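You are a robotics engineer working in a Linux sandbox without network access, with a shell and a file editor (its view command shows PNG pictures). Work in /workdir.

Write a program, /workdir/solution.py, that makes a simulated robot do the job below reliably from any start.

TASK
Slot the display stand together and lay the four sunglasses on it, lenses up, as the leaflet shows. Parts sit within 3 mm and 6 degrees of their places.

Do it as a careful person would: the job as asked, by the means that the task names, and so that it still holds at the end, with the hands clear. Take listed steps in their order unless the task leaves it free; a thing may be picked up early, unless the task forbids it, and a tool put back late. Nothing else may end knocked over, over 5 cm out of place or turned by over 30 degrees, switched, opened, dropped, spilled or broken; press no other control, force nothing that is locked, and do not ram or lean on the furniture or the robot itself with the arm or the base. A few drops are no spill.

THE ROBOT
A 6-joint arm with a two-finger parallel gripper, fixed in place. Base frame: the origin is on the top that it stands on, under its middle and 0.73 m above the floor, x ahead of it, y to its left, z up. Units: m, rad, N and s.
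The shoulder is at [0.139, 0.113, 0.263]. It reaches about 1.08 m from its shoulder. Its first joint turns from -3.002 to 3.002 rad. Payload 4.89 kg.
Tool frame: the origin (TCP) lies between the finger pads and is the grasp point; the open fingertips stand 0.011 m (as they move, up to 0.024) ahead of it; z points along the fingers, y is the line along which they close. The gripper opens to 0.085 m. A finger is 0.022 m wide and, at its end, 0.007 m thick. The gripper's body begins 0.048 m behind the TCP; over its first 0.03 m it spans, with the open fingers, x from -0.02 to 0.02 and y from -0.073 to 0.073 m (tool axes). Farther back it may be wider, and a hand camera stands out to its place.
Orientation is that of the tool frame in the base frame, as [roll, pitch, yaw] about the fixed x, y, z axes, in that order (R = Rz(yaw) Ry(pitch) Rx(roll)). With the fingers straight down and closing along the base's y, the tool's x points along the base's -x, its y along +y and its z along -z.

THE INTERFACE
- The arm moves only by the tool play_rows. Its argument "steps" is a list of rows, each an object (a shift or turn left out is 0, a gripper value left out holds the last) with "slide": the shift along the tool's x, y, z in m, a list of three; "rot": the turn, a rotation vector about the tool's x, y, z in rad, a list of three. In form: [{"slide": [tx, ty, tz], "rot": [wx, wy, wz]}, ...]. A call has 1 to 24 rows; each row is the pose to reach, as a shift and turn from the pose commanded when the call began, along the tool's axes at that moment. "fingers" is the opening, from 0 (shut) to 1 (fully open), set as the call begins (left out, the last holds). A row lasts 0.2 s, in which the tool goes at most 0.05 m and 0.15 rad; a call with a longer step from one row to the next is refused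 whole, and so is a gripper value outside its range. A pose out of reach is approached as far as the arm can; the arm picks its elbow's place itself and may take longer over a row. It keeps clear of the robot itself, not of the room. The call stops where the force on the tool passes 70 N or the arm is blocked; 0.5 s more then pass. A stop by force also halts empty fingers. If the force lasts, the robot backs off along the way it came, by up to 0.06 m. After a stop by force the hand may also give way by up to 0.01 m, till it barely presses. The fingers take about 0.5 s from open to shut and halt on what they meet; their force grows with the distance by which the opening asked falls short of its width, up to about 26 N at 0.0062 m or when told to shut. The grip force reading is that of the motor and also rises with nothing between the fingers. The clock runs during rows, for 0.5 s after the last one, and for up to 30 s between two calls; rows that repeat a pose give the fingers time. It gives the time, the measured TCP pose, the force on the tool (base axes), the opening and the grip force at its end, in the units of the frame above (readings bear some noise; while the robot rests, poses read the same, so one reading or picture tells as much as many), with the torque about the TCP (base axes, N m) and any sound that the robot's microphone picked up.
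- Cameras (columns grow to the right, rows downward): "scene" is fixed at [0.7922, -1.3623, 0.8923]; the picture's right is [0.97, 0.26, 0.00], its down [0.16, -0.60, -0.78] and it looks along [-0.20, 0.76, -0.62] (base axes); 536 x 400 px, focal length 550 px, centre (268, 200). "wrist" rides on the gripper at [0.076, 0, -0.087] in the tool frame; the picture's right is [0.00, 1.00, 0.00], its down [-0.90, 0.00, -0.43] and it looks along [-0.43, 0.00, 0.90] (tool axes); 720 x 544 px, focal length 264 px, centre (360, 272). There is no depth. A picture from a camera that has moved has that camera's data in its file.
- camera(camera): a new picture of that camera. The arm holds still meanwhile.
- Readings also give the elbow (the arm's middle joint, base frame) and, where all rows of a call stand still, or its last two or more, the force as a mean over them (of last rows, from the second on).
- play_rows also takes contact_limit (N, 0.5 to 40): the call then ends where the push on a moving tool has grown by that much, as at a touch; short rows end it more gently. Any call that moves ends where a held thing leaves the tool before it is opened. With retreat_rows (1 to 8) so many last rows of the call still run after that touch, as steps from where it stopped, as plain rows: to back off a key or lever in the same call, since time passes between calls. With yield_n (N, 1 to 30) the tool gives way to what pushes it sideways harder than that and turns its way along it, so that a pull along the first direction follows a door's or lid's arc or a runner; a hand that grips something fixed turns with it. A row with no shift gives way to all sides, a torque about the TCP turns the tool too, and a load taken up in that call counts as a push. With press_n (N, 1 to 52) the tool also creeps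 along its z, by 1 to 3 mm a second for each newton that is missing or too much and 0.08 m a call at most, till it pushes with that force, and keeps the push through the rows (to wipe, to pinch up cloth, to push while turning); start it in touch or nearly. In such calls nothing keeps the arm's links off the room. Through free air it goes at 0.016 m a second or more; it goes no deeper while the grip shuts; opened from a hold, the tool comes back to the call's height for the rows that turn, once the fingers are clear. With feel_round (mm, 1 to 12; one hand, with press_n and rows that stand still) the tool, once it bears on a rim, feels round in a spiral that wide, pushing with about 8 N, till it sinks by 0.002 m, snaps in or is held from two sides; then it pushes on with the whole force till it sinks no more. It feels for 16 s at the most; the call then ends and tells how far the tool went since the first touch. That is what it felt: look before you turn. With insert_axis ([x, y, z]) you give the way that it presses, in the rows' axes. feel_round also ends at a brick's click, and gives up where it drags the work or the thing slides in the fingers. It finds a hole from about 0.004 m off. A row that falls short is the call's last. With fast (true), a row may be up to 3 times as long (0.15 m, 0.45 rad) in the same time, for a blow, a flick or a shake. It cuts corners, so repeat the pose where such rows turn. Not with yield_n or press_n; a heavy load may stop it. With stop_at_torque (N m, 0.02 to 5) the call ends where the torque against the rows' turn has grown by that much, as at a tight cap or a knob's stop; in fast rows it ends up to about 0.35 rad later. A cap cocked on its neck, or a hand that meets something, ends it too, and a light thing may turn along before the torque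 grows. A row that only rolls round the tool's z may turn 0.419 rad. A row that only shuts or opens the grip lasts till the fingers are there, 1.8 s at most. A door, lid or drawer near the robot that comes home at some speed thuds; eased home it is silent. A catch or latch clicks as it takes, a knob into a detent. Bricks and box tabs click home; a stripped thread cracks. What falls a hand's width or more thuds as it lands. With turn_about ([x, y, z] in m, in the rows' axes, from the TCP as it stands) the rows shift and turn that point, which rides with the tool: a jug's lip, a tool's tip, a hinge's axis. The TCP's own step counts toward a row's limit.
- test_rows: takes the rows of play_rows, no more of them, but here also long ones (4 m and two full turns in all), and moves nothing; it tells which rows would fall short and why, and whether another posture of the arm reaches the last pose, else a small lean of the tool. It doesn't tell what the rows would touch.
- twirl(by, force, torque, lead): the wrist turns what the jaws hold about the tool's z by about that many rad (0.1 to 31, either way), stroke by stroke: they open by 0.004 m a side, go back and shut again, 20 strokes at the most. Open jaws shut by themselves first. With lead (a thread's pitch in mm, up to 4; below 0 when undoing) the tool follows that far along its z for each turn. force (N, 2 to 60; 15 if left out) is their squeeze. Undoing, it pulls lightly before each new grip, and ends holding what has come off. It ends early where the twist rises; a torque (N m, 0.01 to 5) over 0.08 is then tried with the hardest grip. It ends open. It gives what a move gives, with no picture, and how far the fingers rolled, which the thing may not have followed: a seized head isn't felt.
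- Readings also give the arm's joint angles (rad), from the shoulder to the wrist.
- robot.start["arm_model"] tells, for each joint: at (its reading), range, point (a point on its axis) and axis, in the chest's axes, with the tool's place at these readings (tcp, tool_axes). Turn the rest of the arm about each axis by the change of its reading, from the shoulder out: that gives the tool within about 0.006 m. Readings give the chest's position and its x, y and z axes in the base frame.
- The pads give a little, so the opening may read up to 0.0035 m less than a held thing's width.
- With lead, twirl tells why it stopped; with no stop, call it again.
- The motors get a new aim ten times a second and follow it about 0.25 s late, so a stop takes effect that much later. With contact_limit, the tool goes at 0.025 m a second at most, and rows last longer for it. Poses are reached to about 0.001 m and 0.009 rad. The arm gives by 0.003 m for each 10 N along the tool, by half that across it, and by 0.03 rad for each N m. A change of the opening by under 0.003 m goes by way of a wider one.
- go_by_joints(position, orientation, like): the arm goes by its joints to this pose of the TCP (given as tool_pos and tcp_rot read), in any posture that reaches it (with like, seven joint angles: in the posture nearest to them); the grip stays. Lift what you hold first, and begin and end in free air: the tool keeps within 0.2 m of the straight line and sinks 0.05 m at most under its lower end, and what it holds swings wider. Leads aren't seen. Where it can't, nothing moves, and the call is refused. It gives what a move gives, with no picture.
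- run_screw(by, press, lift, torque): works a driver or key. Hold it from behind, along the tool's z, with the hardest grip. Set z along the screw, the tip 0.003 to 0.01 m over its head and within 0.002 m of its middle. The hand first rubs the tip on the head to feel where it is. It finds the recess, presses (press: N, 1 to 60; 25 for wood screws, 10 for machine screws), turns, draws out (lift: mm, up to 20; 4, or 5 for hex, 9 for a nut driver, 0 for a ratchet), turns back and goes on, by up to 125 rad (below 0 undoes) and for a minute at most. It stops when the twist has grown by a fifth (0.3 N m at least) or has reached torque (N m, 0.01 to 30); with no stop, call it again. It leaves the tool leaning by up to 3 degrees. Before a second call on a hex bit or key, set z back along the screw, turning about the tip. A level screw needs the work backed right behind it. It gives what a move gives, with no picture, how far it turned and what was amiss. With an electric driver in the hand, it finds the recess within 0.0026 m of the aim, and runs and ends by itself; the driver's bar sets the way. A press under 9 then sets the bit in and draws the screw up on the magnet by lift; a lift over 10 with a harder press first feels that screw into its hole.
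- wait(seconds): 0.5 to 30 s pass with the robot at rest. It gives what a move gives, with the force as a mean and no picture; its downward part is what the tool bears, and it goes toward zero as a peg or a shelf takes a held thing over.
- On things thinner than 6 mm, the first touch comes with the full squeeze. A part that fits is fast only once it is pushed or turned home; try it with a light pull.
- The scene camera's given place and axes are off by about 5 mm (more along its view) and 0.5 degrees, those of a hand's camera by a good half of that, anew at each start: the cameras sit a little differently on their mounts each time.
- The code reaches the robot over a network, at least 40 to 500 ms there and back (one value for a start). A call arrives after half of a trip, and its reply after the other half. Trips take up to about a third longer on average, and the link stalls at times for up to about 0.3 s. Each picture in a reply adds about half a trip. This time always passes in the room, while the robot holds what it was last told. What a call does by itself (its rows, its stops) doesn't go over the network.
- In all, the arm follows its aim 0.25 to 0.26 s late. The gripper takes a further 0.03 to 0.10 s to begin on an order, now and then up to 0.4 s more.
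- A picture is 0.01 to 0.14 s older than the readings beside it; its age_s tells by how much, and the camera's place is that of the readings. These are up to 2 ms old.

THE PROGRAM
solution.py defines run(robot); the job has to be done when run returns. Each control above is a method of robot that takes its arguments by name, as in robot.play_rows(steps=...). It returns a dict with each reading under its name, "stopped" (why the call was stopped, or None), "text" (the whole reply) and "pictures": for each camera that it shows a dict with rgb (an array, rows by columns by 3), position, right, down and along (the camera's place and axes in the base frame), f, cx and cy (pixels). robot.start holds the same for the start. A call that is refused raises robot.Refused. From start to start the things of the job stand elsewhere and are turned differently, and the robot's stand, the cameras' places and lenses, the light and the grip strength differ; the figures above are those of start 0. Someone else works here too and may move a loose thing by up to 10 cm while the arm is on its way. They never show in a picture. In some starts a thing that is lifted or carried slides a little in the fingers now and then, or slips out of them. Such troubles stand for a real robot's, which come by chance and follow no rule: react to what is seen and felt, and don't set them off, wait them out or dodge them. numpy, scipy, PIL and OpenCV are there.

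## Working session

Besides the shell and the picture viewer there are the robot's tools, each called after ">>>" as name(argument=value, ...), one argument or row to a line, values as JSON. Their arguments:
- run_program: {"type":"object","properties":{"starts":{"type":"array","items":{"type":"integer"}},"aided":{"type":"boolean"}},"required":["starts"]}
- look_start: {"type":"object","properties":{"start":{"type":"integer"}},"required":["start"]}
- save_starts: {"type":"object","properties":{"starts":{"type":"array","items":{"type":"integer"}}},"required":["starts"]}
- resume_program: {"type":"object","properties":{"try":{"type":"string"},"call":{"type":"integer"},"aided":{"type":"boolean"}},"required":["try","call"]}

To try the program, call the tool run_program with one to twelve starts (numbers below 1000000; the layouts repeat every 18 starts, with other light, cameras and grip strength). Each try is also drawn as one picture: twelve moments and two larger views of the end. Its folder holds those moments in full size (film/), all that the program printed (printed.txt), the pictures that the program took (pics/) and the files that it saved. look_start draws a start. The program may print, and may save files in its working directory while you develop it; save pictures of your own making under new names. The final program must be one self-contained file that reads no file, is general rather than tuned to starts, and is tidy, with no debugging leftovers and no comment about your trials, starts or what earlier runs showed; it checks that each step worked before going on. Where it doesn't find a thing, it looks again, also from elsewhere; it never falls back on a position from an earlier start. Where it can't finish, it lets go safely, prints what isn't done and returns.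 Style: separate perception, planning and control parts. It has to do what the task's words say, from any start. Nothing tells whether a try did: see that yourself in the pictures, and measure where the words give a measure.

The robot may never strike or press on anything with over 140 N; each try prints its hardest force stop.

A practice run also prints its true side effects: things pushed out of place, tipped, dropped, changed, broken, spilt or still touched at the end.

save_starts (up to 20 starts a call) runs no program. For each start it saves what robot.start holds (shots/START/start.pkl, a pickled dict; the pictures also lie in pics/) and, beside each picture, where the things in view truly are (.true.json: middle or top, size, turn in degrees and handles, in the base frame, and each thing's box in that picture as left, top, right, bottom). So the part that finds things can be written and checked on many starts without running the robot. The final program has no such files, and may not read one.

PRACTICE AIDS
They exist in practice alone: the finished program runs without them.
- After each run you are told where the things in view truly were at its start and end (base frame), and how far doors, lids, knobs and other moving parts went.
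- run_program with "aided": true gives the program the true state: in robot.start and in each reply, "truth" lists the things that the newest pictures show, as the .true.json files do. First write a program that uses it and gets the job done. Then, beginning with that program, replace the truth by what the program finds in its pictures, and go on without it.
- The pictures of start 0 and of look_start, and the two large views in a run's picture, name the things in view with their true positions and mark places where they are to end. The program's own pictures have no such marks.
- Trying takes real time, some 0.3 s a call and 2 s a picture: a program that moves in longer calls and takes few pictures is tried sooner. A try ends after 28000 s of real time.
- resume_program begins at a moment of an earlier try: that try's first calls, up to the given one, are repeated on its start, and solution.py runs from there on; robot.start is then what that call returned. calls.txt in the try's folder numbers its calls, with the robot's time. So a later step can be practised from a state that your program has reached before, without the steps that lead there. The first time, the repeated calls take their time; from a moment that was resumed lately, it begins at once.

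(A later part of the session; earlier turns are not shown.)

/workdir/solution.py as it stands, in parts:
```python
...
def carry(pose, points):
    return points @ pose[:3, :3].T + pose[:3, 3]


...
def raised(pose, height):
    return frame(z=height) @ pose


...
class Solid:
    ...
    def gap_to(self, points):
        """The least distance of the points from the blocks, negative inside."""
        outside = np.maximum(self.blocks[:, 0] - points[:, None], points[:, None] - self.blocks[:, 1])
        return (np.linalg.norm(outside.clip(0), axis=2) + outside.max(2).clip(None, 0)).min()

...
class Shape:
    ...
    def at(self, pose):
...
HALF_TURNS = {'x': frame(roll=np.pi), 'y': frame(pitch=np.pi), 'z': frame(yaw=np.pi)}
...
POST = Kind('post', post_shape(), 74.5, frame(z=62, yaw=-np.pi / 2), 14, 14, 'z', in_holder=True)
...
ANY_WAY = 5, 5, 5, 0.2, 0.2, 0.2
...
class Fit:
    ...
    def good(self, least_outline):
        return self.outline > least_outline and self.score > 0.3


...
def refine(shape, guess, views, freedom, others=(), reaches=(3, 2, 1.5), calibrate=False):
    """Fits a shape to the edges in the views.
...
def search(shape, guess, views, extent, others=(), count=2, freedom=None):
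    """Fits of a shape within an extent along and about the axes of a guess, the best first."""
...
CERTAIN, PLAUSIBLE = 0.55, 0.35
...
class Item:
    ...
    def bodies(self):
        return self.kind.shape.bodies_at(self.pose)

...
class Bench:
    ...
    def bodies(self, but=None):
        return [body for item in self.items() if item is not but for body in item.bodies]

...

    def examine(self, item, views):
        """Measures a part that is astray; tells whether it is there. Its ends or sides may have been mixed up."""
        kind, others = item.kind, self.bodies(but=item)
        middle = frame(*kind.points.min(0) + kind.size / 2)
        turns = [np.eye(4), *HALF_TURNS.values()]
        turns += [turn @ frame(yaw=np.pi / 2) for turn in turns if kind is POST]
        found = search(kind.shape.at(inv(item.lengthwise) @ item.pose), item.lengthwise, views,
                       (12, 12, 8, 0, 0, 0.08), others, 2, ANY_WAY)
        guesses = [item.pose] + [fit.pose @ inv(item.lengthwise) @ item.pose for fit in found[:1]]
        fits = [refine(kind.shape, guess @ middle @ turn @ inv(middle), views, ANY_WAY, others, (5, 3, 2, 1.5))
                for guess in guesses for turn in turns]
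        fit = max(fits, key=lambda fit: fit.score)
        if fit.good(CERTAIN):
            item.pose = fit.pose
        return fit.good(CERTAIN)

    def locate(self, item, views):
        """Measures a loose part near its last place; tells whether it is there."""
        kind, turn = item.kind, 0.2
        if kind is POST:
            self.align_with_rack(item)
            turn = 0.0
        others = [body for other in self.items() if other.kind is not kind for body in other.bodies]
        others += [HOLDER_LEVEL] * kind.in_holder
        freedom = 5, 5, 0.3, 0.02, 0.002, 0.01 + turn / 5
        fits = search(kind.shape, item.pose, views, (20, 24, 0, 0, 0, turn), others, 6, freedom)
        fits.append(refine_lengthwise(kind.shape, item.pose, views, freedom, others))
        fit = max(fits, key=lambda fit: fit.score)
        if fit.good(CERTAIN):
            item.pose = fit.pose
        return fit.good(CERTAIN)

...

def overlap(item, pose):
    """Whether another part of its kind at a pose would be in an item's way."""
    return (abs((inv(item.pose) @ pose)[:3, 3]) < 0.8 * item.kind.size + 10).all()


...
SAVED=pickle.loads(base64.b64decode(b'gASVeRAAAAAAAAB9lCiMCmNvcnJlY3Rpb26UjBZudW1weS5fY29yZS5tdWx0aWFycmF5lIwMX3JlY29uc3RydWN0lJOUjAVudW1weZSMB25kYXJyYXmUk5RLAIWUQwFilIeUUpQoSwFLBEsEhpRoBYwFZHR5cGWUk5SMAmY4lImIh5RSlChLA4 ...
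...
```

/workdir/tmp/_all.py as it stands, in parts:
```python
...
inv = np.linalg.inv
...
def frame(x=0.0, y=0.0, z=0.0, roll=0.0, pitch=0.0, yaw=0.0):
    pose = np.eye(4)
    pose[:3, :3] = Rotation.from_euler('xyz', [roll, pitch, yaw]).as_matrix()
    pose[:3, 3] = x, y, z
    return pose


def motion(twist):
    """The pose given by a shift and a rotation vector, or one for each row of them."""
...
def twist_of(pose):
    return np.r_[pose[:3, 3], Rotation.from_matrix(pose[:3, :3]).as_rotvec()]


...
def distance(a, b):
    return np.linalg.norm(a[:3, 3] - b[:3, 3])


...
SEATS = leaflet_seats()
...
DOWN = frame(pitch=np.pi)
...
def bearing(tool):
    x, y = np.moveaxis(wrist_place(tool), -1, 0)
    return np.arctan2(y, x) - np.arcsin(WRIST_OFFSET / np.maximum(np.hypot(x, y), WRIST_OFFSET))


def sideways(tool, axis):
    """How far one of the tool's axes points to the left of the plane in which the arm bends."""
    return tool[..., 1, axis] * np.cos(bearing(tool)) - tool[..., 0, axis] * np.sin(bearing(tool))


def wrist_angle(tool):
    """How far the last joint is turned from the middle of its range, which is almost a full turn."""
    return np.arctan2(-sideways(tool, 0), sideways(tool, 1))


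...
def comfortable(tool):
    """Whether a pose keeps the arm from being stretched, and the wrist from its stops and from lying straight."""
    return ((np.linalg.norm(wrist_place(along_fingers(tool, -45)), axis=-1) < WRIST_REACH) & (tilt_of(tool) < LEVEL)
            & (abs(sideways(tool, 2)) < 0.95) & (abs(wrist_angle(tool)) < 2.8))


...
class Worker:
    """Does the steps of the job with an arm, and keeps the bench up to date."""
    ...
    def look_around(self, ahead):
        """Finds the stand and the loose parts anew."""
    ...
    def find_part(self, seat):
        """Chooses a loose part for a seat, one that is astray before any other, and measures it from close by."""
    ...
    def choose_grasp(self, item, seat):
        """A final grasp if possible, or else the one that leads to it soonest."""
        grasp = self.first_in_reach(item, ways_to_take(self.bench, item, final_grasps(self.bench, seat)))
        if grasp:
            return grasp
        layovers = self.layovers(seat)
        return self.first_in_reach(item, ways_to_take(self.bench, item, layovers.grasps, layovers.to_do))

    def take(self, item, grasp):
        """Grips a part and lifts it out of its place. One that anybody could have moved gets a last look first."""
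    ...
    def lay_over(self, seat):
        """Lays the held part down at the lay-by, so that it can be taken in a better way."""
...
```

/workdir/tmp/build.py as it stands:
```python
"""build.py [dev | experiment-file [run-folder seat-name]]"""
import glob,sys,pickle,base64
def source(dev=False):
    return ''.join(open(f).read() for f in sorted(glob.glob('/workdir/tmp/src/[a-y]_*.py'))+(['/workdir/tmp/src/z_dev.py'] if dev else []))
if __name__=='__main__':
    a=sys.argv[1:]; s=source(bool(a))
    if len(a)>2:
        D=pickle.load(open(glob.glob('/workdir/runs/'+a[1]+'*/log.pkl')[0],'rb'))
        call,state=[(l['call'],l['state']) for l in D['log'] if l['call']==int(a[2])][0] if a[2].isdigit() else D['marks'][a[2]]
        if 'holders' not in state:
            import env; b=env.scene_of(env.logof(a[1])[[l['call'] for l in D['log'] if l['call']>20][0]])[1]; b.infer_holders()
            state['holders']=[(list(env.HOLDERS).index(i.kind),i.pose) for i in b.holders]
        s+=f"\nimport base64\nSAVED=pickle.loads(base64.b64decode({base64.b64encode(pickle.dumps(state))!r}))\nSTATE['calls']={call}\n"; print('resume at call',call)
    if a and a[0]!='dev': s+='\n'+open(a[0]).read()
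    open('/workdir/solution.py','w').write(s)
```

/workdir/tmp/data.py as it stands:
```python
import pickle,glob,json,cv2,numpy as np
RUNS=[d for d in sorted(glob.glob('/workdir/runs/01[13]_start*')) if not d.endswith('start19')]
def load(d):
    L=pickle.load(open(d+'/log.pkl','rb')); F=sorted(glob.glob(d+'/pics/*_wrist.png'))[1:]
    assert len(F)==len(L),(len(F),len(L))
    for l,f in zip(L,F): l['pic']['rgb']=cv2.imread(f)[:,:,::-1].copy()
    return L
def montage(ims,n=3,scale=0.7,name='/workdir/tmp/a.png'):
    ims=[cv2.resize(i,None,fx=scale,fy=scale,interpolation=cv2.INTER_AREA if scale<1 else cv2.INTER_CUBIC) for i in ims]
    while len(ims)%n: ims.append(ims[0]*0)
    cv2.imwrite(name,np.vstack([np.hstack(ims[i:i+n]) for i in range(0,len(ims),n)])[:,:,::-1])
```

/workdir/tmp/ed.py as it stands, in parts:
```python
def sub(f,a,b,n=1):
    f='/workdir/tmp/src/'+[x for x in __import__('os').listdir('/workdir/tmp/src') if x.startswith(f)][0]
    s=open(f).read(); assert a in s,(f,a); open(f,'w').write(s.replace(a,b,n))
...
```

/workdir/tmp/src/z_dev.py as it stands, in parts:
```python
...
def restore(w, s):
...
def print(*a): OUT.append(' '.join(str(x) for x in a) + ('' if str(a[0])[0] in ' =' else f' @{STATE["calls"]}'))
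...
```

```bash
cd /workdir/tmp && tail -c +29001 src/e_control.py; cat src/f_job.py; cat src/z_dev.py; cat e12.py; cat ed.py; cat env.py
```

```text
# ======================================================================================================================
# The job
# ======================================================================================================================

def assemble(worker):
    """Works through the leaflet; gives the seats that are not done."""
    for aside in (0, 80, -80):
        try:
            worker.survey(aside)
            break
        except Setback as setback:
            print(f'survey: {setback}')
    else:
        return SEATS
    for number, seat in enumerate(SEATS):
        if not worker.fit(seat):
            return SEATS[number:]
    return [seat for seat in SEATS if seat.kind in (SIGN, *GLASSES) and not worker.fit(seat)]


def run(robot):
    worker = Worker(robot)
    undone = assemble(worker)
    try:
        worker.withdraw()
    except Setback as setback:
        print(f'withdrawing: {setback}')
    print('Not done: ' + ', '.join(seat.name for seat in undone) if undone else 'The stand is complete.')


# ---------------- dev ----------------
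import pickle, time, traceback
np.set_printoptions(precision=1, suppress=True, linewidth=170)
LOG = []; STATE = {'calls': 0}
def p6(T): t = twist_of(T); return np.r_[t[:3], t[3:] * 1000]
class Spy:
    def __init__(s, robot): s.r = robot; s.start = robot.start; s.Refused = robot.Refused
    def __getattr__(s, name):
        def call(**kw):
            o = getattr(s.r, name)(**kw); STATE['calls'] += 1; STATE['reply'] = o
            if name == 'camera':
                p = o['pictures'][kw['camera']]
                w = STATE.get('worker')
                LOG.append(dict(call=STATE['calls'], pic={k: v for k, v in p.items() if k != 'rgb'}, truth=o.get('truth'), state=snapshot(w)))
            else:
                STATE['clock'] = o.get('clock')
                extra = [l for l in o['text'].split('\n') if l.split(':')[0] not in ('clock','tool_pos','tcp_rot','force','ft_torque','gripper_width','grasp_force','joint angles','elbow','chest position','chest axes',"joints allow a turn about the tool's z of",'mean force') and 'as much as was asked; the commanded pose now lies' not in l]
                if extra and name == 'play_rows': print('    !', STATE['calls'], extra)
            return o
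        return call
def snapshot(w):
    if w is None: return None
    b, a = w.bench, w.arm
    return dict(correction=a.camera.correction, cast=a.camera.cast, opening=a.opening, aim=a.aim, pose=a.pose, base=b.base and b.base.pose,
                fitted={s.name: i.pose for s, i in b.fitted.items()}, loose=[(i.kind.name, i.pose) for i in b.loose], astray=[i.astray for i in b.loose], holders=[(list(HOLDERS).index(i.kind), i.pose) for i in b.holders], layby=b.layby,
                load=a.load and (a.load.kind.name, a.load.hold, vars(a.load.grasp)))
def restore(w, s):
    K = {x.kind.name: x.kind for x in SEATS}; S = {x.name: x for x in SEATS}; b, a = w.bench, w.arm
    a.camera.correction, a.camera.cast, a.aim = s['correction'], s['cast'], s['aim']
    b.base = None if s['base'] is None else Item(BASE, s['base']); b.fitted = {S[n]: Item(S[n].kind, p) for n, p in s['fitted'].items()}
    b.loose = [Item(K[n], p) for n, p in s['loose']]
    for i, flag in zip(b.loose, s.get('astray', [])): i.astray = flag
    b.holders = [Item(list(HOLDERS)[k], p) for k, p in s['holders']]; b.layby = s.get('layby')
    if s['load']:
        g = Grasp(np.eye(4), K[s['load'][0]].width, 0, 0); vars(g).update(s['load'][2]); a.load = Load(K[s['load'][0]], g, s['load'][1])
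def wrap(owner, name, after=None, before=None):
    f = getattr(owner, name) if owner else globals()[name]
    def g(*a, **k):
        pre = before(*a, **k) if before else None
        STATE['depth'] = STATE.get('depth', 0) + (owner is None)
        try: r = f(*a, **k)
        finally: STATE['depth'] -= (owner is None)
        if after: after(r, pre, *a, **k)
        return r
    setattr(owner, name, g) if owner else globals().__setitem__(name, g)
def fs(f): return f'{f.support:.2f},{f.outline:.2f}*{f.tint:.2f}/{f.visible}'
def after_refine(r, pre, shape, guess, *a, **k):
    if STATE['depth'] == 0: print('    refine', fs(r), p6(inv(guess) @ r.pose))
def after_search(r, pre, shape, guess, *a, **k):
    if STATE['depth'] == 0: print('    search', ' '.join(fs(f) for f in r[:5]), p6(inv(guess) @ r[0].pose) if r else '')
def after_length(r, pre, shape, guess, *a, **k): print('    length', fs(r), p6(inv(guess) @ r.pose))
wrap(None, 'refine_lengthwise', after_length)
def after_grasp(r, pre, w, item, seat):
    if r: print('    grasp', r.final, r.width, r.tool[:3, 3].round(), (100 * r.tool[:3, 2]).round(), 'cost', round(r.cost, 2), 'room', round(hand_gap(w.bench.points(item), item.pose @ r.tool, r.opening), 1), 'at', item.middle, 'tilt', round(tilt_of(item.pose @ r.tool), 2))
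    else: print('    no grasp', item.middle)
def after_examine(r, pre, b, item, views): print('  examine', STATE['calls'], r, item.middle, item.pose[:3, 0] * 100, item.pose[:3, 2] * 100)
def before_examine(*a): STATE['depth'] = STATE.get('depth', 0) + 1
def after_examine2(r, pre, *a): STATE['depth'] -= 1; after_examine(r, pre, *a)
wrap(Bench, 'examine', after_examine2, before_examine)
def after_any(r, pre, *a): print('    anyway', [fs(f) for f in r[:3]], r[0].pose[:3, 3])
wrap(None, 'search_any_way_up', after_any)
def after_layby(r, pre, b, v): print('    layby', p6(b.layby))
wrap(Bench, 'spot_layby', after_layby)
def after_lay(r, pre, w, seat): print('  laid', STATE['calls'], p6(inv(w.bench.layby) @ w.bench.loose[-1].pose), 'tool', p6(inv(w.bench.layby) @ w.arm.pose)[:3], 100 * w.arm.pose[:3, 2])
wrap(Worker, 'lay_over', after_lay)
def after_drag(r, pre, *a): print('  drag', r[0][:3, 3], r[1][:3, 3])
wrap(None, 'drag_for', after_drag)
def after_out(r, pre, *a): print('    way out', r[:2, 3])
wrap(None, 'way_out', after_out)
wrap(Worker, 'choose_grasp', after_grasp)
wrap(None, 'refine', after_refine); wrap(None, 'search', after_search)
def before_fit(w, seat):
    print(f"== {seat.name} call {STATE['calls']} clock {STATE.get('clock')} cpu {time.process_time():.0f}")
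    STATE.setdefault('marks', {}).setdefault(seat.name, (STATE['calls'], snapshot(w)))
wrap(Worker, 'fit', before=before_fit)
def after_line(r, pre, w, seat, aside): STATE['target'] = w.bench.target(seat) @ (np.eye(4) if seat.kind.in_holder else aside)
wrap(Worker, 'line_up', after_line)
def after_touch(r, pre, w, seat): print('    hold', p6(w.arm.load.hold @ w.arm.load.grasp.tool))
wrap(Worker, 'touch_off', after_touch)
def after_creep(r, pre, arm, poses, limit=None):
    if 'target' not in STATE: return
    if limit and not arm.load: print('    push', STATE['calls'], int(r), p6(inv(STATE['target']) @ arm.pose @ DOWN), arm.force)
    if limit and arm.load:
        foot = frame(*foot_of(arm.load.kind))
        print('    peck', STATE['calls'], int(r), p6(inv(STATE['target'] @ foot) @ arm.pose @ arm.load.hold @ foot), arm.force)
wrap(Arm, 'creep', after_creep)
def after_press(r, pre, arm, poses, force):
    if arm.load and 'target' in STATE: foot = frame(*foot_of(arm.load.kind)); print('    twist', STATE['calls'], p6(inv(STATE['target'] @ foot) @ arm.pose @ arm.load.hold @ foot), arm.force)
wrap(Arm, 'press', after_press)
def after_fingers(r, pre, arm, opening): print('    fingers', round(opening, 1), round(arm.opening, 1), arm.force)
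wrap(Arm, 'set_fingers', after_fingers)
def after_check(r, pre, w, seat): print('  placed', seat.name, r, p6(inv(w.bench.base.pose @ seat.place) @ w.bench.fitted[seat].pose) if seat in w.bench.fitted else None)
wrap(Worker, 'check', after_check)
def after_init(r, pre, w, robot): STATE['worker'] = w
wrap(Worker, '__init__', after_init)
real_run = run
import builtins
OUT = []
def print(*a): OUT.append(' '.join(str(x) for x in a) + ('' if str(a[0])[0] in ' =' else f' @{STATE["calls"]}'))
def run(robot):
    try: globals().get('experiment', real_run)(Spy(robot))
    except Setback as e: print('SETBACK', e)
    except Exception: print(traceback.format_exc()[-900:])
    pickle.dump(dict(log=LOG, marks=STATE.get('marks')), open('log.pkl', 'wb'))
    print('end calls', STATE['calls'], 'clock', STATE.get('clock'), 'cpu', round(time.process_time()))
    open('trace.txt', 'w').write('\n'.join(OUT) + '\n'); builtins.print('\n'.join([l for l in OUT[:-1] if l[0] not in ' =' or l.startswith('  placed') and 'False' in l][-8:] + OUT[-1:]))
def experiment(robot):
    w = Worker(robot); restore(w, SAVED); arm = w.arm
    w.look_around(0)
    seat = [s for s in SEATS if s not in w.bench.fitted][0]
    print('result', w.fit(seat))
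def sub(f,a,b,n=1):
    f='/workdir/tmp/src/'+[x for x in __import__('os').listdir('/workdir/tmp/src') if x.startswith(f)][0]
    s=open(f).read(); assert a in s,(f,a); open(f,'w').write(s.replace(a,b,n))
def between(f,a,b,new):
    f='/workdir/tmp/src/'+[x for x in __import__('os').listdir('/workdir/tmp/src') if x.startswith(f)][0]
    s=open(f).read(); i=s.index(a); j=s.index(b,i) if b else len(s); open(f,'w').write(s[:i]+new+s[j:])
import sys,time,pickle,glob,json,cv2,numpy as np; sys.path.insert(0,'/workdir/tmp')
import build
from data import montage
open('/workdir/tmp/_all.py','w').write(build.source())
from _all import *
np.set_printoptions(precision=2,suppress=True,linewidth=170)
KINDLIST=KINDS; KINDS={x.kind.name:x.kind for x in SEATS}; SEAT={x.name:x for x in SEATS}
def p6(T): t=twist_of(T); return np.r_[t[:3],t[3:]*1000]
def fs(f): return f'{f.support:.2f},{f.outline:.2f}*{f.tint:.2f}/{f.visible}'
def rundir(n): return glob.glob(f'/workdir/runs/{n}*')[0]
def logof(n):
    d=rundir(n); L=pickle.load(open(d+'/log.pkl','rb'))['log']; F=sorted(f for f in glob.glob(d+'/pics/*.png') if not f.split('/')[-1].startswith('000_'))[-len(L):]
    for l,f in zip(L,F): l['file']=f
    return {l['call']:l for l in L}
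def scene_of(l):
    s=l['state']; cam=Camera(); cam.correction,cam.cast=s['correction'],s['cast']; b=Bench()
    b.base=None if s['base'] is None else Item(BASE,s['base']); b.fitted={SEAT[n]:Item(SEAT[n].kind,p) for n,p in s['fitted'].items()}; b.loose=[Item(KINDS[n],p) for n,p in s['loose']]
    for i,f in zip(b.loose,s.get('astray',[])): i.astray=f
    b.holders=[Item(list(HOLDERS)[k],p) for k,p in s.get('holders',[])]; b.layby=s.get('layby')
    v=View(dict(l['pic'],rgb=cv2.imread(l['file'])[:,:,::-1].copy()),s['opening'],cam)
    return v,b,(s['load'] and (KINDS[s['load'][0]],s['load'][1]))
def draw(view,items,scale=2):
    im=cv2.resize(view.image.astype(np.uint8),None,fx=scale,fy=scale,interpolation=cv2.INTER_CUBIC)
    bodies=[b for i in items for b in i.bodies]
    for i in items:
        P=carry(i.pose,i.kind.shape.edges[:,0]); ok=view.visible(P,bodies)
        for q in view.project(P[ok]): cv2.circle(im,tuple(int(v) for v in (q+0.5)*scale*8-4),6,(255,0,255),-1,cv2.LINE_AA,3)
    return im
def overlay(l,scale=2):
    v,b,h=scene_of(l); return draw(v,(b.items() if b.base else [])+([Item(h[0],v.tool@h[1])] if h else []),scale)
```

```bash
cd /workdir && ls runs | tail -8; ls runs/036*; grep -v "^    \(refine\|search\|length\)" runs/036*/trace.txt | head -50; head -c 2500 runs/036*/calls.txt | tail -c 600; grep -n test_rows runs/036*/calls.txt | head -30; cat runs/037*/printed.txt | head -60
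```

```text
034_start57
034_start58
034_start59
034_start60
034_start61
035_start56
036_start56
037_start56
calls.txt
film
film.png
log.pkl
pics
printed.txt
solution.py
trace.txt
    anyway ['0.84,0.84*0.97/610', '0.84,0.83*0.97/610', '0.84,0.83*0.97/610'] [ 451.9 -353.8   79.1]
== rail of step 3 call 143 clock 309.9 cpu 5
  examine 147 True [ 451.5 -353.8   79.2] [ 27.5  94.8 -16. ] [ 96.1 -26.8   6.7]
    layby [648.6 234.3  -0.    0.   -0.   -3.8]
    grasp False 28 [ 64. -13.   0.] [  0. 100.  -0.] cost 0.02 room 3.8 at [ 451.5 -353.8   79.2] tilt 0.17
    way out [0. 0.]
    fingers 0 28.2 [-0.2 -0.2 -0.2]
    fingers 38 37.8 [ 0.  -0.3  0.7]
  laid 171 [  -34.8     0.4     3.  -1553.4   273.9  -273.9] tool [ 25.2 -20.7  60.4] [  -0.1   -0.1 -100. ]
  examine 176 True [613.7 234.8   2.4] [-93.8  34.8   0.1] [34.7 93.5  7.1]
    grasp False 28 [ 64. -13.   0.] [  0. 100.  -0.] cost 0.02 room 20.0 at [613.7 234.8   2.4] tilt 0.07
    way out [0. 0.]
    fingers 0 28.1 [ 0.6 -0.4  0.5]
    fingers 38 37.6 [-0.2  0.3  0.2]
  laid 200 [  -34.8     0.4     3.  -1553.4   273.9  -273.9] tool [ 24.7 -20.8  61.2] [  -0.1    0.2 -100. ]
  examine 205 True [613.6 233.5   2.6] [ 94.1 -34.    0. ] [33.9 93.8  7.1]
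    grasp False 28 [ 61. -12.   0.] [26. 97. -0.] cost 0.12 room 20.0 at [613.6 233.5   2.6] tilt 0.27
    way out [0. 0.]
    fingers 0 28.1 [-0.7 -0.8  0.7]
    fingers 38 37.9 [ 0.2 -0.2  0.2]
  laid 231 [  -34.8     0.4     3.  -1553.4   273.9  -273.9] tool [ 11.4 -15.8  59.4] [ 24.1  -9.3 -96.6]
  examine 237 True [613.8 234.3   2.8] [ 93.9 -34.5  -0. ] [34.4 93.6  8.1]
    grasp False 28 [ 61. -12.   0.] [26. 97. -0.] cost 0.12 room 20.0 at [613.8 234.3   2.8] tilt 0.27
    way out [0. 0.]
    fingers 0 28.6 [0.3 0.1 0.6]
    fingers 38 37.7 [-0.7 -0.2  0.8]
  laid 264 [  -34.8     0.4     3.  -1553.4   273.9  -273.9] tool [ 11.4 -16.3  59.8] [ 24.   -8.7 -96.7]
rail of step 3: no good hold on the rail was found @264
    anyway ['0.99,0.97*0.94/592', '0.99,0.97*0.94/592', '0.98,0.97*0.94/592'] [613.7 234.4   3.1]
  examine 279 True [613.5 233.7   2.8] [-94.1  33.8   0.1] [33.7 93.8  8. ]
    grasp False 28 [ 64. -13.   0.] [  0. 100.  -0.] cost 0.02 room 20.0 at [613.5 233.7   2.8] tilt 0.08
    way out [ 0. -0.]
    fingers 0 28.1 [0.3 0.6 0.5]
    fingers 38 37.7 [0.4 0.  0.8]
  laid 303 [  -34.8     0.4     3.  -1553.4   273.9  -273.9] tool [ 26.  -21.3  61. ] [   0.1   -0.2 -100. ]
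  examine 308 True [613.4 234.4   2.5] [-94.1  34.    0.1] [33.9 93.8  6.8]
    grasp False 28 [ 61. -12.   0.] [26. 97. -0.] cost 0.12 room 20.0 at [613.4 234.4   2.5] tilt 0.27
    way out [0. 0.]
    fingers 0 28.0 [ 0.6 -0.6  0.4]
    fingers 38 37.7 [ 0.4 -0.1 -0.2]
  laid 335 [  -34.8     0.4     3.  -1553.4   273.9  -273.9] tool [ 11.1 -15.9  59.2] [ 24.2  -9.2 -96.6]
  examine 341 True [613.8 234.5   2.1] [-94.1  33.9  -0.2] [33.8 94.   4.9]
    grasp False 28 [ 61. -12.   0.] [26. 97. -0.] cost 0.12 room 20.0 at [613.8 234.5   2.1] tilt 0.27
    way out [ 0. -0.]
    fingers 0 28.1 [-1.   0.1 -1.5]
    fingers 38 37.6 [-0.5 -0.1  0.4]
  laid 368 [  -34.8     0.4     3.  -1553.4   273.9  -273.9] tool [ 10.8 -15.8  59. ] [ 24.4  -9.2 -96.5]
  examine 374 True [613.5 234.3   2.8] [ 94.  -34.1   0.1] [34.  93.7  7.8]
    grasp False 28 [ 61. -12.   0.] [26. 97. -0.] cost 0.12 room 20.0 at [613.5 234.3   2.8] tilt 0.27
    way out [ 0. -0.]
y_rows
96 216.5 s play_rows
97 217.7 s play_rows
98 219.6 s play_rows
99 222.1 s play_rows
100 222.2 s camera
101 227.4 s play_rows
102 227.5 s camera
103 228.6 s test_rows
104 230.9 s play_rows
105 233.8 s play_rows
106 235.0 s play_rows
107 236.7 s play_rows
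108 238.5 s play_rows
109 242.8 s play_rows
110 246.1 s play_rows
111 246.2 s camera
112 248.1 s play_rows
113 249.1 s play_rows
114 253.1 s play_rows
115 254.3 s play_rows
116 255.4 s play_rows
117 259.2 s play_rows
118 260.2 s play_rows
119 263.1 s play_rows
120 265.9 s play_rows
121 267.1 s play_rows
122 269.0 s play_rows
123 271.5 s 17:17 63.5 s test_rows
42:42 111.8 s test_rows
67:67 163.9 s test_rows
103:103 228.6 s test_rows
128:128 278.7 s test_rows
150:150 331.6 s test_rows
156:156 343.9 s test_rows
157:157 344.1 s test_rows
158:158 344.2 s test_rows
159:159 344.4 s test_rows
160:160 344.5 s test_rows
161:161 344.7 s test_rows
162:162 344.8 s test_rows
163:163 345.0 s test_rows
164:164 345.1 s test_rows
165:165 345.3 s test_rows
177:177 380.2 s test_rows
185:185 395.7 s test_rows
186:186 395.8 s test_rows
187:187 396.0 s test_rows
188:188 396.1 s test_rows
189:189 396.3 s test_rows
190:190 396.4 s test_rows
191:191 396.6 s test_rows
192:192 396.7 s test_rows
193:193 396.9 s test_rows
194:194 397.1 s test_rows
206:206 422.6 s test_rows
207:207 422.8 s test_rows
208:208 422.9 s test_rows
-0.9 True -1.57 0.7 6 ok
-0.9 False 1.57 0.7 6 ok
-1.05 True -1.57 0.78 6 ok
-1.05 False 1.57 0.78 6 ok
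-1.22 True -1.57 0.86 6 ok
-1.22 False 1.57 0.86 6 ok
-1.4 True -1.57 0.93 7 ok
-1.4 False 1.57 0.93 6 ok
end calls 146 clock None cpu 1 @146
```

```bash
cd /workdir/tmp && python3 - <<'E'
from ed import *
sub('z_',"""                if extra and name == 'play_rows': print('    !', STATE['calls'], extra)""","""                if extra and name == 'play_rows': print('    !', STATE['calls'], extra)
                if name == 'test_rows' and 'fall short' in o['text']:
                    w = STATE['worker']; last = w.arm.aim @ motion(np.r_[1000 * np.array(kw['steps'][-1]['slide']), kw['steps'][-1]['rot']])
                    print('    test', STATE['calls'], len(kw['steps']), last[:3, 3], 100 * last[:3, 2], 100 * last[:3, 0], round(wrist_angle(last), 2), o['text'][:400].replace('\\n', '|'))""")
E
cat > e13.py <<'E'
def experiment(robot):
    w = Worker(robot); restore(w, SAVED); arm = w.arm
    w.look_around(0)
    seat = [s for s in SEATS if s not in w.bench.fitted][0]
    item = w.find_part(seat); g = w.choose_grasp(item, seat); w.take(item, g); w.lay_over(seat)
E
python3 build.py e13.py 034_start56 137
```

```text
resume at call 137
```

>>> resume_program(
  try="034_start56",
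  call=137,
  aided=true,
)

```text
start 56: the program ran to its end; ended at 370 s after 35 calls; force stops 0; side effects: none; picture: runs/038_start56/film.png
truly, at the start (base frame, m): stand base middle [0.435, -0.34, 0.009], turned 89.0 degrees; stepped cheek middle [0.422, -0.014, 0.057], turned 89.0 degrees; forked post middle [0.595, -0.01, 0.075], turned 89.0 degrees; stepped cheek middle [0.423, 0.022, 0.057], turned 89.0 degrees; forked post middle [0.596, 0.046, 0.075], turned 89.0 degrees; mirror sign middle [0.441, 0.059, 0.054], turned 179.0 degrees; front rail middle [0.535, -0.669, 0.018], turned 180.0 degrees; shelf board middle [0.534, -0.576, 0.015], turned 178.0 degrees; white sunglasses middle [0.518, -0.125, 0.013], turned 177.0 degrees; front rail middle [0.363, -0.668, 0.018], turned 180.0 degrees; shelf board middle [0.348, -0.569, 0.015], turned 178.0 degrees; green sunglasses middle [0.34, -0.204, 0.013], turned 172.0 degrees; front rail middle [0.536, -0.633, 0.018], turned 180.0 degrees; shelf board middle [0.537, -0.496, 0.015], turned 178.0 degrees; purple sunglasses middle [0.546, -0.189, 0.013], turned -171.0 degrees; front rail middle [0.364, -0.632, 0.018], turned 180.0 degrees
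truly, at the end (base frame, m): stand base middle [0.435, -0.34, 0.009], turned 89.0 degrees; stepped cheek middle [0.446, -0.29, 0.057], turned 89.0 degrees; forked post middle [0.595, -0.01, 0.075], turned 89.0 degrees; stepped cheek middle [0.444, -0.39, 0.057], turned 89.0 degrees; forked post middle [0.596, 0.046, 0.075], turned 89.0 degrees; mirror sign middle [0.441, 0.059, 0.054], turned 179.0 degrees; front rail middle [0.535, -0.669, 0.018], turned 180.0 degrees; shelf board middle [0.534, -0.576, 0.015], turned 178.0 degrees; white sunglasses middle [0.518, -0.125, 0.013], turned 177.0 degrees; front rail middle [0.613, 0.236, 0.003], turned 160.0 degrees; shelf board middle [0.348, -0.569, 0.015], turned 178.0 degrees; green sunglasses middle [0.34, -0.204, 0.013], turned 172.0 degrees; front rail middle [0.565, -0.341, 0.038], turned 89.0 degrees; shelf board middle [0.537, -0.496, 0.015], turned 178.0 degrees; purple sunglasses middle [0.546, -0.189, 0.013], turned -171.0 degrees; front rail middle [0.502, -0.34, 0.06], turned 89.0 degrees
end calls 172 clock 369.4 cpu 10 @172
```

```bash
cd /workdir && grep -v "^    \(refine\|search\|length\)" runs/038*/trace.txt | cut -c1-600
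```

```text
    anyway ['0.84,0.83*0.98/610', '0.84,0.83*0.98/610', '0.84,0.83*0.98/610'] [ 451.9 -353.8   79.1]
  examine 147 True [ 451.5 -353.9   79.4] [ 27.6  94.8 -16. ] [ 96.1 -27.    5.8]
    layby [649.  234.8   0.   -0.   -0.    1.6]
    grasp False 28 [ 64. -13.   0.] [  0. 100.  -0.] cost 0.02 room 3.9 at [ 451.5 -353.9   79.4] tilt 0.17
    way out [ 0. -0.]
    fingers 0 27.8 [-0.2 -0.2 -0.1]
    test 157 8 [687.1 189.4  14. ] [-17.8  98.4  -0. ] [98.4 17.8 -0. ] -1.57 would fall short: row 5, 6, 7, 8 (row 5: joint 6 at its end (1 is at the shoulder); short by 0.028 m and 1.431 rad; another posture of the arm reaches the last pose)
    test 158 8 [693.9 202.7  14. ] [-34.7  93.8  -0. ] [93.8 34.7 -0. ] -1.57 would fall short: row 5, 6, 7, 8 (row 5: joint 6 at its end (1 is at the shoulder); short by 0.029 m and 1.536 rad; another posture of the arm reaches the last pose)
    test 159 8 [698.2 217.1  14. ] [-50.4  86.4  -0. ] [86.4 50.4 -0. ] -1.57 would fall short: row 6, 7, 8 (row 6: joint 6 at its end (1 is at the shoulder); short by 0.017 m and 0.873 rad; another posture of the arm reaches the last pose)
    test 160 8 [702.1 189.4  14. ] [-17.8  98.4  -0. ] [98.4 17.8 -0. ] -1.57 would fall short: row 5, 6, 7, 8 (row 5: joint 6 at its end (1 is at the shoulder); short by 0.028 m and 1.414 rad; another posture of the arm reaches the last pose)
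    test 161 8 [708.9 202.8  14. ] [-34.7  93.8  -0. ] [93.8 34.7 -0. ] -1.57 would fall short: row 5, 6, 7, 8 (row 5: joint 6 at its end (1 is at the shoulder); short by 0.029 m and 1.518 rad; another posture of the arm reaches the last pose)
    test 162 8 [713.2 217.1  14. ] [-50.4  86.4  -0. ] [86.4 50.4 -0. ] -1.57 would fall short: row 6, 7, 8 (row 6: joint 6 at its end (1 is at the shoulder); short by 0.017 m and 0.855 rad; another posture of the arm reaches the last pose)
    test 163 8 [712.1 189.4  14. ] [-17.8  98.4  -0. ] [98.4 17.8 -0. ] -1.57 would fall short: row 5, 6, 7, 8 (row 5: joint 6 at its end (1 is at the shoulder); short by 0.026 m and 1.414 rad; another posture of the arm reaches the last pose)
    test 164 8 [718.9 202.8  14. ] [-34.7  93.8  -0. ] [93.8 34.7 -0. ] -1.57 would fall short: row 5, 6, 7, 8 (row 5: joint 6 at its end (1 is at the shoulder); short by 0.03 m and 1.518 rad; another posture of the arm reaches the last pose)
    test 165 8 [723.2 217.1  14. ] [-50.4  86.4  -0. ] [86.4 50.4 -0. ] -1.57 would fall short: row 6, 7, 8 (row 6: joint 6 at its end (1 is at the shoulder); short by 0.017 m and 0.855 rad; another posture of the arm reaches the last pose)
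    fingers 38 37.6 [ 0.  -0.8 -0.5]
  laid 172 [  -34.8     0.4     3.  -1553.4   273.9  -273.9] tool [ 23.8 -21.8  60.1] [  -0.5    0.2 -100. ]
end calls 172 clock 369.4 cpu 10 @172
```

```bash
cd /workdir/tmp && python3 - <<'E'
from ed import *
between('d_','def straight(','def at_height','''def arm_angles(tool):
    """The arm's bearing, and the three turns of the wrist that then give the tool its orientation."""
    turned = frame(yaw=-bearing(tool)) @ tool @ DOWN
    return np.r_[bearing(tool), Rotation.from_matrix(turned[:3, :3]).as_euler('YXZ')]


def between(start, end, shares):
    """Poses on the straight way from start to end. On a longer way the tool turns as suits the wrist's joints."""
    poses = np.tile(np.eye(4), (len(shares), 1, 1))
    turn = twist_of(inv(start) @ end) * (0, 0, 0, 1, 1, 1)
    if np.linalg.norm(turn) < 0.15 and distance(start, end) < 50:
        poses = start @ motion(np.outer(shares, turn))
    else:
        angles = arm_angles(start) + np.outer(shares, arm_angles(end) - arm_angles(start))
        turns = Rotation.from_euler('z', angles[:, :1]) * Rotation.from_euler('YXZ', angles[:, 1:])
        poses[:, :3, :3] = turns.as_matrix() @ DOWN[:3, :3]
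    poses[:, :3, 3] = start[:3, 3] + np.outer(shares, (end - start)[:3, 3])
    return list(poses)


def straight(start, end, top=45.0, first=8.0, last=8.0):
    """Poses from start to end, one for each row, in steps that grow from first to top and shrink to last."""
    turns = Rotation.from_matrix(np.array(between(start, end, np.linspace(0, 1, 11)))[:, :3, :3])
    length = max(distance(start, end), 3300 * (turns[1:] * turns[:-1].inv()).magnitude().max(), 1e-3)
    marks = [0.0]
    while marks[-1] < length:
        marks.append(marks[-1] + min(top, first + 0.7 * marks[-1], last + 0.4 * (length - marks[-1])))
    return between(start, end, np.array(marks[1:]) / marks[-1])


''')
E
cat > t1.py <<'E'
from env import *
import importlib.util,re
rng=np.random.default_rng(0)
worst=0
for k in range(300):
    def rp():
        while True:
            t=frame(*rng.uniform((300,-700,0),(700,300,300)),yaw=rng.uniform(-3.14,3.14))@frame(pitch=rng.choice([0,0,.4,1.57]))@frame(yaw=rng.uniform(-3.14,3.14))@DOWN
            if comfortable(t): return t
    a,b=rp(),rp(); P=straight(a,b)
    assert np.allclose(P[-1],b,atol=1e-6); assert abs(arm_angles(a)[3]-wrist_angle(a))<1e-6
    st=np.array([twist_of(inv(p)@q) for p,q in zip([a]+P,P)])
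    w=np.array([wrist_angle(p) for p in P]); s=np.array([sideways(p,2) for p in P])
    worst=np.maximum(worst,[np.linalg.norm(st[:,:3],axis=1).max(),np.linalg.norm(st[:,3:],axis=1).max()*100,abs(w).max(),abs(s).max(),abs(np.diff(w)).max()])
print(worst)
t=time.time(); [straight(a,a@frame(1),.3,.3,.3) for _ in range(100)]; print(time.time()-t)
E
python3 t1.py
```

```text
[44.99 13.64  2.85  0.94  0.23]
0.029116153717041016
```

```bash
cd /workdir/tmp && cat f1.py f2.py; cat ov.py raw.py; python3 build.py e12.py 034_start59 129
```

```text
from env import *
import copy
def masked(view, bodies):
    other = copy.copy(view)
    other._maps = dict(view._maps, free=view.free_area() & ~view.silhouette(bodies)) if False else {**view._maps, 'free': view.free_area() & ~silhouette(view, bodies)}
    return other
def silhouette(view, bodies):
    mask = np.zeros(view.image.shape[:2], np.uint8)
    for solid, pose in bodies:
        for block in solid.blocks:
            seen = carry(inv(view.pose) @ pose, corners(block))
            if seen[:, 2].min() > 5:
                cv2.fillConvexPoly(mask, cv2.convexHull(view.pixels(seen).astype(np.int32)), 1)
    return cv2.dilate(mask, np.ones((5, 5), np.uint8)) > 0
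def scored(function, shape, poses, views, tol):
    return np.concatenate([function(shape, c, views, tol) for c in np.array_split(poses, len(poses) // 4000 + 1)])
def anywhere(kind, views, others):
    shape=kind.shape; rng=np.random.default_rng(0)
    colour=next(iter(shape.patches))
    P=rng.uniform((100,-850,0),(720,400,130),(600000,3))
    tot=np.zeros(len(P)); cnt=np.zeros(len(P))
    for v in views:
        i=v.index(v.project(P)); s=v.free_area()[i]; tot+=v.colour_match(colour,1)[i]*s; cnt+=s
    w=(tot/(cnt+0.5))**6; print('mass',w.sum().round(),(w>0.1).sum())
    n=40000
    P=P[rng.choice(len(P),n,p=w/w.sum())]
    poses=motion(np.c_[np.zeros((n,3)),Rotation.random(n,random_state=0).as_rotvec()])
    anchors=shape.patches[colour][rng.integers(len(shape.patches[colour]),size=n),0]
    poses[:,:3,3]=P-np.einsum('nij,nj->ni',poses[:,:3,:3],anchors)
    hull=corners(np.array([kind.points.min(0),kind.points.max(0)]))
    lev=np.array([np.linalg.norm(np.delete(kind.points,a,1),axis=1).max() for a in range(3)])
    for tol in (14,10,7,5,3.5,2.5,1.8,1.2):
        low=(poses[:,2,:3]@hull.T).min(1)+poses[:,2,3]
        poses=poses[low>-tol-3]
        sc=scored(colour_scores,shape,poses,views,tol)
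        k=np.argsort(-sc)[:4000]; poses,sc=poses[k],sc[k]*np.sqrt(scored(edge_scores,shape,poses[k],views,tol))
        k=np.argsort(-sc)[:200]; best=poses[k]
        print(tol,sc[k[0]].round(2),best[0][:3,3].round(),end='|')
        tw=rng.normal(size=(8000,6))*0.4*tol/np.r_[1,1,1,np.maximum(lev,12)*0.7]
        poses=np.vstack([best,np.repeat(best,40,0)@motion(tw)])
    fits=[refine(shape,p,views0,(5,5,5,0.2,0.2,0.2),others) for p in best[::25]]
    return sorted(fits,key=lambda f:-f.score)
CASES=[('034_start56',(137,139,141),'rail'),('034_start59',(129,131,133),'rail'),('032_start49',(122,124,126),'rail'),('028_start44',(117,119,121),'rail'),('034_start55',(360,362,364),'white sunglasses'),('034_start58',(428,430,432),'purple sunglasses')]
if __name__=='__main__':
  tiles=[]
  for run,calls,name in CASES:
    L=logof(run); views0=[scene_of(L[c])[0] for c in calls]; b=scene_of(L[[c for c in L if c>calls[-1]][0]])[1]; kind=KINDS[name]
    colour=next(iter(kind.shape.patches))
    known=[x for i in b.items() if colour in i.kind.shape.patches for x in i.bodies]
    views=[masked(v,known) for v in views0]; t=time.time()
    fits=anywhere(kind,views,b.bodies())
    f=fits[0]; mid=carry(f.pose,kind.middle)
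    T=min([t for c in calls for t in L[c]['truth'] if name.split()[0] in t['name']],key=lambda t:-t['tilt'])
    print('\n',run,round(time.time()-t,1),[fs(f) for f in fits[:3]],mid.round(1),np.degrees(np.arccos(f.pose[2,2])).round(),T['centre'],T['tilt'])
from env import *
from f1 import CASES
L=logof('035_start56'); v,b,_=scene_of(list(L.values())[0]); b.spot_layby(v); LB=b.layby
for run,calls,name in CASES[:4]:
    L=logof(run); views=[scene_of(L[c])[0] for c in calls]; b=scene_of(L[[c for c in L if c>calls[-1]][0]])[1]; kind=KINDS[name]
    b0=scene_of(L[[c for c in L if c>20][0]])[1]; b0.infer_holders(); b.holders=b0.holders; b.layby=LB
    b.spot_fallen(kind,views); it=b.loose[-1]; b.examine(it,views); print('\n',run,it.astray,it.middle)
    if run.endswith('49'): it.pose=raised(it.pose,3-it.middle[2]); print(it.pose,[p6(inv(h.pose)@it.pose)[:3] for h in b.holders])
    seat=SEAT['rail of step 3']; t=time.time(); LO=Layovers(b,kind,final_grasps(b,seat)); print(round(time.time()-t,1))
    W=list(itertools.islice(ways_to_take(b,it,LO.grasps,LO.to_do),3)); print([(LO.to_do[LO.grasps.index(g)].round(2),g.tool[:3,3].round(),g.tool[:3,2].round(2)) for p,g in W])
    t=time.time(); print('out',way_out(b,it)[:2,3],round(time.time()-t,1))
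    if not W:
        S=list(slides(b,it)); print(len(S),np.array([s[:2,3] for s in S[-4:]]))
        try: t=time.time(); s,e=drag_for(b,it,LO); print('drag',s[:3,3],e[:3,3],round(time.time()-t,1))
        except Setback as e: print(e)
        continue
    g=W[0][1]; b.remove(it); load=Load(kind,g,inv(g.tool))
    for pose in itertools.islice(LO.places_for(load),2): T=load.tool_for(pose); print((inv(LB)@pose)[:3,3],pose[:3,2],T[:3,3],T[:3,2],round(wrist_angle(T),2))
from env import *
L=logof(sys.argv[1]); calls=[int(a) for a in sys.argv[2:]]
if not calls: print(list(L)); sys.exit()
n=len(calls); montage([overlay(L[abs(c)]) if c>0 else cv2.resize(scene_of(L[-c])[0].image.astype(np.uint8),None,fx=2,fy=2) for c in calls],min(n,2 if n<5 else 3),1.0 if n==1 else 0.5 if n<5 else 0.36)
"""raw.py RUN call[:x0,y0,w] ... -> raw pictures (or crops) in a.png"""
from env import *
tiles=[]
for a in sys.argv[1:]:
    if '_' in a: L=logof(a); continue
    c,*k=a.split(':'); im=cv2.imread(L[int(c)]['file'])[:,:,::-1]
    if k: x,y,w=map(int,k[0].split(',')); im=im[y:y+w*3//4,x:x+w]
    tiles.append(cv2.resize(im,(560,420),interpolation=cv2.INTER_CUBIC))
montage(tiles,min(len(tiles),3 if len(tiles)>4 else 2),1.0 if len(tiles)<5 else 0.85)
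resume at call 129
```

>>> resume_program(
  try="034_start59",
  call=129,
  aided=true,
)

```text
start 59: the program ran to its end; ended at 411 s after 56 calls; force stops 0; side effects: none; picture: runs/039_start59/film.png
truly, at the start (base frame, m): stand base middle [0.462, -0.434, 0.009], turned 94.0 degrees; stepped cheek middle [0.378, -0.131, 0.057], turned 90.0 degrees; forked post middle [0.551, -0.122, 0.075], turned 90.0 degrees; stepped cheek middle [0.378, -0.095, 0.057], turned 90.0 degrees; forked post middle [0.551, -0.066, 0.075], turned 90.0 degrees; mirror sign middle [0.396, -0.058, 0.054], turned -180.0 degrees; front rail middle [0.542, -0.765, 0.018], turned -179.0 degrees; shelf board middle [0.509, -0.666, 0.015], turned 178.0 degrees; white sunglasses middle [0.511, -0.19, 0.013], turned -172.0 degrees; front rail middle [0.37, -0.768, 0.018], turned -179.0 degrees; shelf board middle [0.323, -0.658, 0.015], turned 178.0 degrees; green sunglasses middle [0.355, -0.295, 0.013], turned -175.0 degrees; front rail middle [0.541, -0.729, 0.018], turned -179.0 degrees; shelf board middle [0.512, -0.586, 0.015], turned 178.0 degrees; purple sunglasses middle [0.527, -0.275, 0.013], turned -160.0 degrees; front rail middle [0.369, -0.732, 0.018], turned -179.0 degrees
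truly, at the end (base frame, m): stand base middle [0.462, -0.434, 0.009], turned 94.0 degrees; stepped cheek middle [0.468, -0.384, 0.057], turned 94.0 degrees; forked post middle [0.551, -0.122, 0.075], turned 90.0 degrees; stepped cheek middle [0.475, -0.484, 0.057], turned 94.0 degrees; forked post middle [0.551, -0.066, 0.075], turned 90.0 degrees; mirror sign middle [0.396, -0.058, 0.054], turned -180.0 degrees; front rail middle [0.529, -0.43, 0.06], turned 94.0 degrees; shelf board middle [0.509, -0.666, 0.015], turned 178.0 degrees; white sunglasses middle [0.511, -0.19, 0.013], turned -172.0 degrees; front rail middle [0.37, -0.768, 0.018], turned -179.0 degrees; shelf board middle [0.323, -0.658, 0.015], turned 178.0 degrees; green sunglasses middle [0.355, -0.295, 0.013], turned -175.0 degrees; front rail middle [0.592, -0.425, 0.038], turned 94.0 degrees; shelf board middle [0.512, -0.586, 0.015], turned 178.0 degrees; purple sunglasses middle [0.527, -0.275, 0.013], turned -160.0 degrees; front rail middle [0.466, -0.434, 0.082], turned 94.0 degrees
result True @185
end calls 185 clock 410.8 cpu 13 @185
```

```bash
cd /workdir && grep -v "^    \(refine\|search\|length\)" runs/039*/trace.txt | cut -c1-400
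```

```text
    anyway ['0.83,0.81*0.97/600', '0.83,0.81*0.97/600', '0.83,0.81*0.97/600'] [ 449.5 -453.7   89.2]
== rail of step 3 call 135 clock 296.6 cpu 5
  examine 139 True [ 449.9 -453.8   89.5] [ 18.2 -98.3  -3.8] [-94.1 -18.6  28.2]
    layby [648.9 114.1   0.   -0.   -0.   -1.9]
    grasp False 28 [64. 13. -0.] [   0. -100.    0.] cost 0.02 room 14.7 at [ 449.9 -453.8   89.5] tilt 0.29
    way out [0. 0.]
    fingers 0 27.8 [-0.2 -0.1  0.9]
    fingers 38 38.3 [ 0.6 -0.5  0.9]
  laid 155 [ -35.     0.    14.    -0.    -0.  -174.5] tool [36.5 45.4 16. ] [-16.8 -98.6  -0.5]
  examine 161 True [612.7 110.   13.5] [-99.3  11.4  -0.1] [ -0.2  -0.1 100. ]
    test 162 6 [606.8 108.9  34.5] [   0.2    0.1 -100. ] [ 99.3 -11.4   0.1] 3.07 would fall short: row 4, 5, 6 (row 4: joint 6 at its end (1 is at the shoulder); short by 0.001 m and 0.14 rad; another posture of the arm reaches the last pose)
    grasp True 6 [ 0.  0. 20.] [   0.    0. -100.] cost 0.0 room 20.0 at [612.7 110.   13.5] tilt 0.0
    way out [0. 0.]
    fingers 0 5.9 [-0.1  0.3  0.5]
    peck 175 1 [ 11.6 -10.2  15.3   1.6 -24.4   2.9] [-1.   0.6  0.2]
    hold [ 0.5  0.3 -0.8 -0.   2.6 -0.8]
    peck 178 1 [  0.3  -0.    5.8   1.6 -28.4   2.9] [-0.5  0.5  0. ]
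    peck 180 0 [ -0.6   0.1   3.    1.6 -30.4   2.9] [-0.4  0.   0.4]
    peck 181 1 [ 0.1  0.   0.5 -0.6 -1.4  2.9] [-1.2 -0.1  0.3]
    fingers 16 16.1 [ 0.3 -0.2  0. ]
  placed rail of step 3 True [ 0.5 -0.   0.  -2.8  0.  -0.8]
result True @185
end calls 185 clock 410.8 cpu 13 @185
```

```bash
cd /workdir/tmp && python3 - <<'E'
from ed import *
between('c_','    def examine(','    def locate(','''    def examine(self, item, views):
        """Measures a part that is astray; tells whether it is there. Its ends or sides may have been mixed up."""
        kind, others = item.kind, self.bodies(but=item)
        middle = frame(*kind.points.min(0) + kind.size / 2)
        turns = [np.eye(4), *HALF_TURNS.values()]
        turns += [turn @ frame(yaw=np.pi / 2) for turn in turns if kind is POST]
        found = search(kind.shape.at(inv(item.lengthwise) @ item.pose), item.lengthwise, views,
                       (12, 12, 8, 0, 0, 0.08), others, 2, ANY_WAY)
        guesses = [item.pose] + [fit.pose @ inv(item.lengthwise) @ item.pose for fit in found[:1]]
        fits = [refine(kind.shape, guess @ middle @ turn @ inv(middle), views, ANY_WAY, others, (5, 3, 2, 1.5))
                for guess in guesses for turn in turns]
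        fit = max(fits, key=lambda fit: fit.score)
        fit = max([fit, *resting_fits(kind, fit.pose, views, others)], key=lambda f: f.score - 0.04 * (f is fit))
        if fit.good(CERTAIN):
            item.pose = fit.pose
        return fit.good(CERTAIN)

''')
sub('c_','def overlap(','''def resting_fits(kind, pose, views, others):
    """Yields fits of a part that is nearly level, taking it to rest squarely on the table or on a thing near it."""
    up = pose[2, :3]
    axis = np.eye(3)[abs(up).argmax()] * np.sign(up[abs(up).argmax()])
    pose = pose @ motion(np.r_[0, 0, 0, np.cross(axis, up)])
    points = carry(pose, kind.points)
    tops = [carry(place, solid.blocks[:, 1])[:, 2] for solid, place in others
            if solid.gap_to(carry(inv(place), points)) < 5]
    for top in np.unique(np.concatenate([[0], *tops]).round()):
        if up @ axis > 0.98 and abs(top - points[:, 2].min()) < 5:
            level = frame(*pose[:3, 3])
            shape, placed = kind.shape.at(inv(level) @ pose), raised(level, top - points[:, 2].min())
            fit = refine(shape, placed, views, (3, 3, 0, 0, 0, 0.05), others, (4, 2, 1.5))
            fit.pose = fit.pose @ inv(level) @ pose
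            yield fit


def overlap(''')
E
python3 build.py e12.py 028_start44 117 && cp ../solution.py s44.py; python3 build.py e12.py 032_start49 122
```

```text
resume at call 117
resume at call 122
```

>>> resume_program(
  try="032_start49",
  call=122,
  aided=true,
)

```text
start 49: the program ran to its end; ended at 449 s after 85 calls; force stops 0; side effects: none; picture: runs/040_start49/film.png
truly, at the start (base frame, m): stand base middle [0.414, -0.426, 0.009], turned 86.0 degrees; stepped cheek middle [0.303, -0.149, 0.057], turned 92.0 degrees; forked post middle [0.476, -0.134, 0.075], turned 92.0 degrees; stepped cheek middle [0.302, -0.113, 0.057], turned 92.0 degrees; forked post middle [0.474, -0.078, 0.075], turned 92.0 degrees; mirror sign middle [0.318, -0.075, 0.054], turned -178.0 degrees; front rail middle [0.511, -0.759, 0.018], turned -178.0 degrees; shelf board middle [0.54, -0.651, 0.015], turned -179.0 degrees; white sunglasses middle [0.552, -0.221, 0.013], turned 180.0 degrees; front rail middle [0.339, -0.764, 0.018], turned -178.0 degrees; shelf board middle [0.354, -0.654, 0.015], turned -179.0 degrees; green sunglasses middle [0.358, -0.284, 0.013], turned 175.0 degrees; front rail middle [0.51, -0.723, 0.018], turned -178.0 degrees; shelf board middle [0.538, -0.571, 0.015], turned -179.0 degrees; purple sunglasses middle [0.541, -0.287, 0.013], turned 179.0 degrees; front rail middle [0.338, -0.728, 0.018], turned -178.0 degrees
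truly, at the end (base frame, m): stand base middle [0.414, -0.426, 0.009], turned 86.0 degrees; stepped cheek middle [0.427, -0.377, 0.057], turned 86.0 degrees; forked post middle [0.476, -0.134, 0.075], turned 92.0 degrees; stepped cheek middle [0.421, -0.477, 0.057], turned 86.0 degrees; forked post middle [0.474, -0.078, 0.075], turned 92.0 degrees; mirror sign middle [0.318, -0.075, 0.054], turned -178.0 degrees; front rail middle [0.482, -0.431, 0.06], turned 87.0 degrees; shelf board middle [0.54, -0.651, 0.015], turned -179.0 degrees; white sunglasses middle [0.552, -0.221, 0.013], turned 180.0 degrees; front rail middle [0.339, -0.764, 0.018], turned -178.0 degrees; shelf board middle [0.354, -0.654, 0.015], turned -179.0 degrees; green sunglasses middle [0.358, -0.284, 0.013], turned 175.0 degrees; front rail middle [0.545, -0.436, 0.038], turned 87.0 degrees; shelf board middle [0.538, -0.571, 0.015], turned -179.0 degrees; purple sunglasses middle [0.541, -0.287, 0.013], turned 179.0 degrees; front rail middle [0.418, -0.167, 0.012], turned -178.0 degrees
rail of step 3: the rail is not where it was @132
rail of step 3: the rail cannot be gripped where it lies @148
rail of step 3: the rail cannot be gripped where it lies @163
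rail of step 3: the rail cannot be gripped where it lies @178
rail of step 3: the rail cannot be gripped where it lies @192
rail of step 3: the rail cannot be gripped where it lies @207
result False @207
end calls 207 clock 448.9 cpu 53 @207
```

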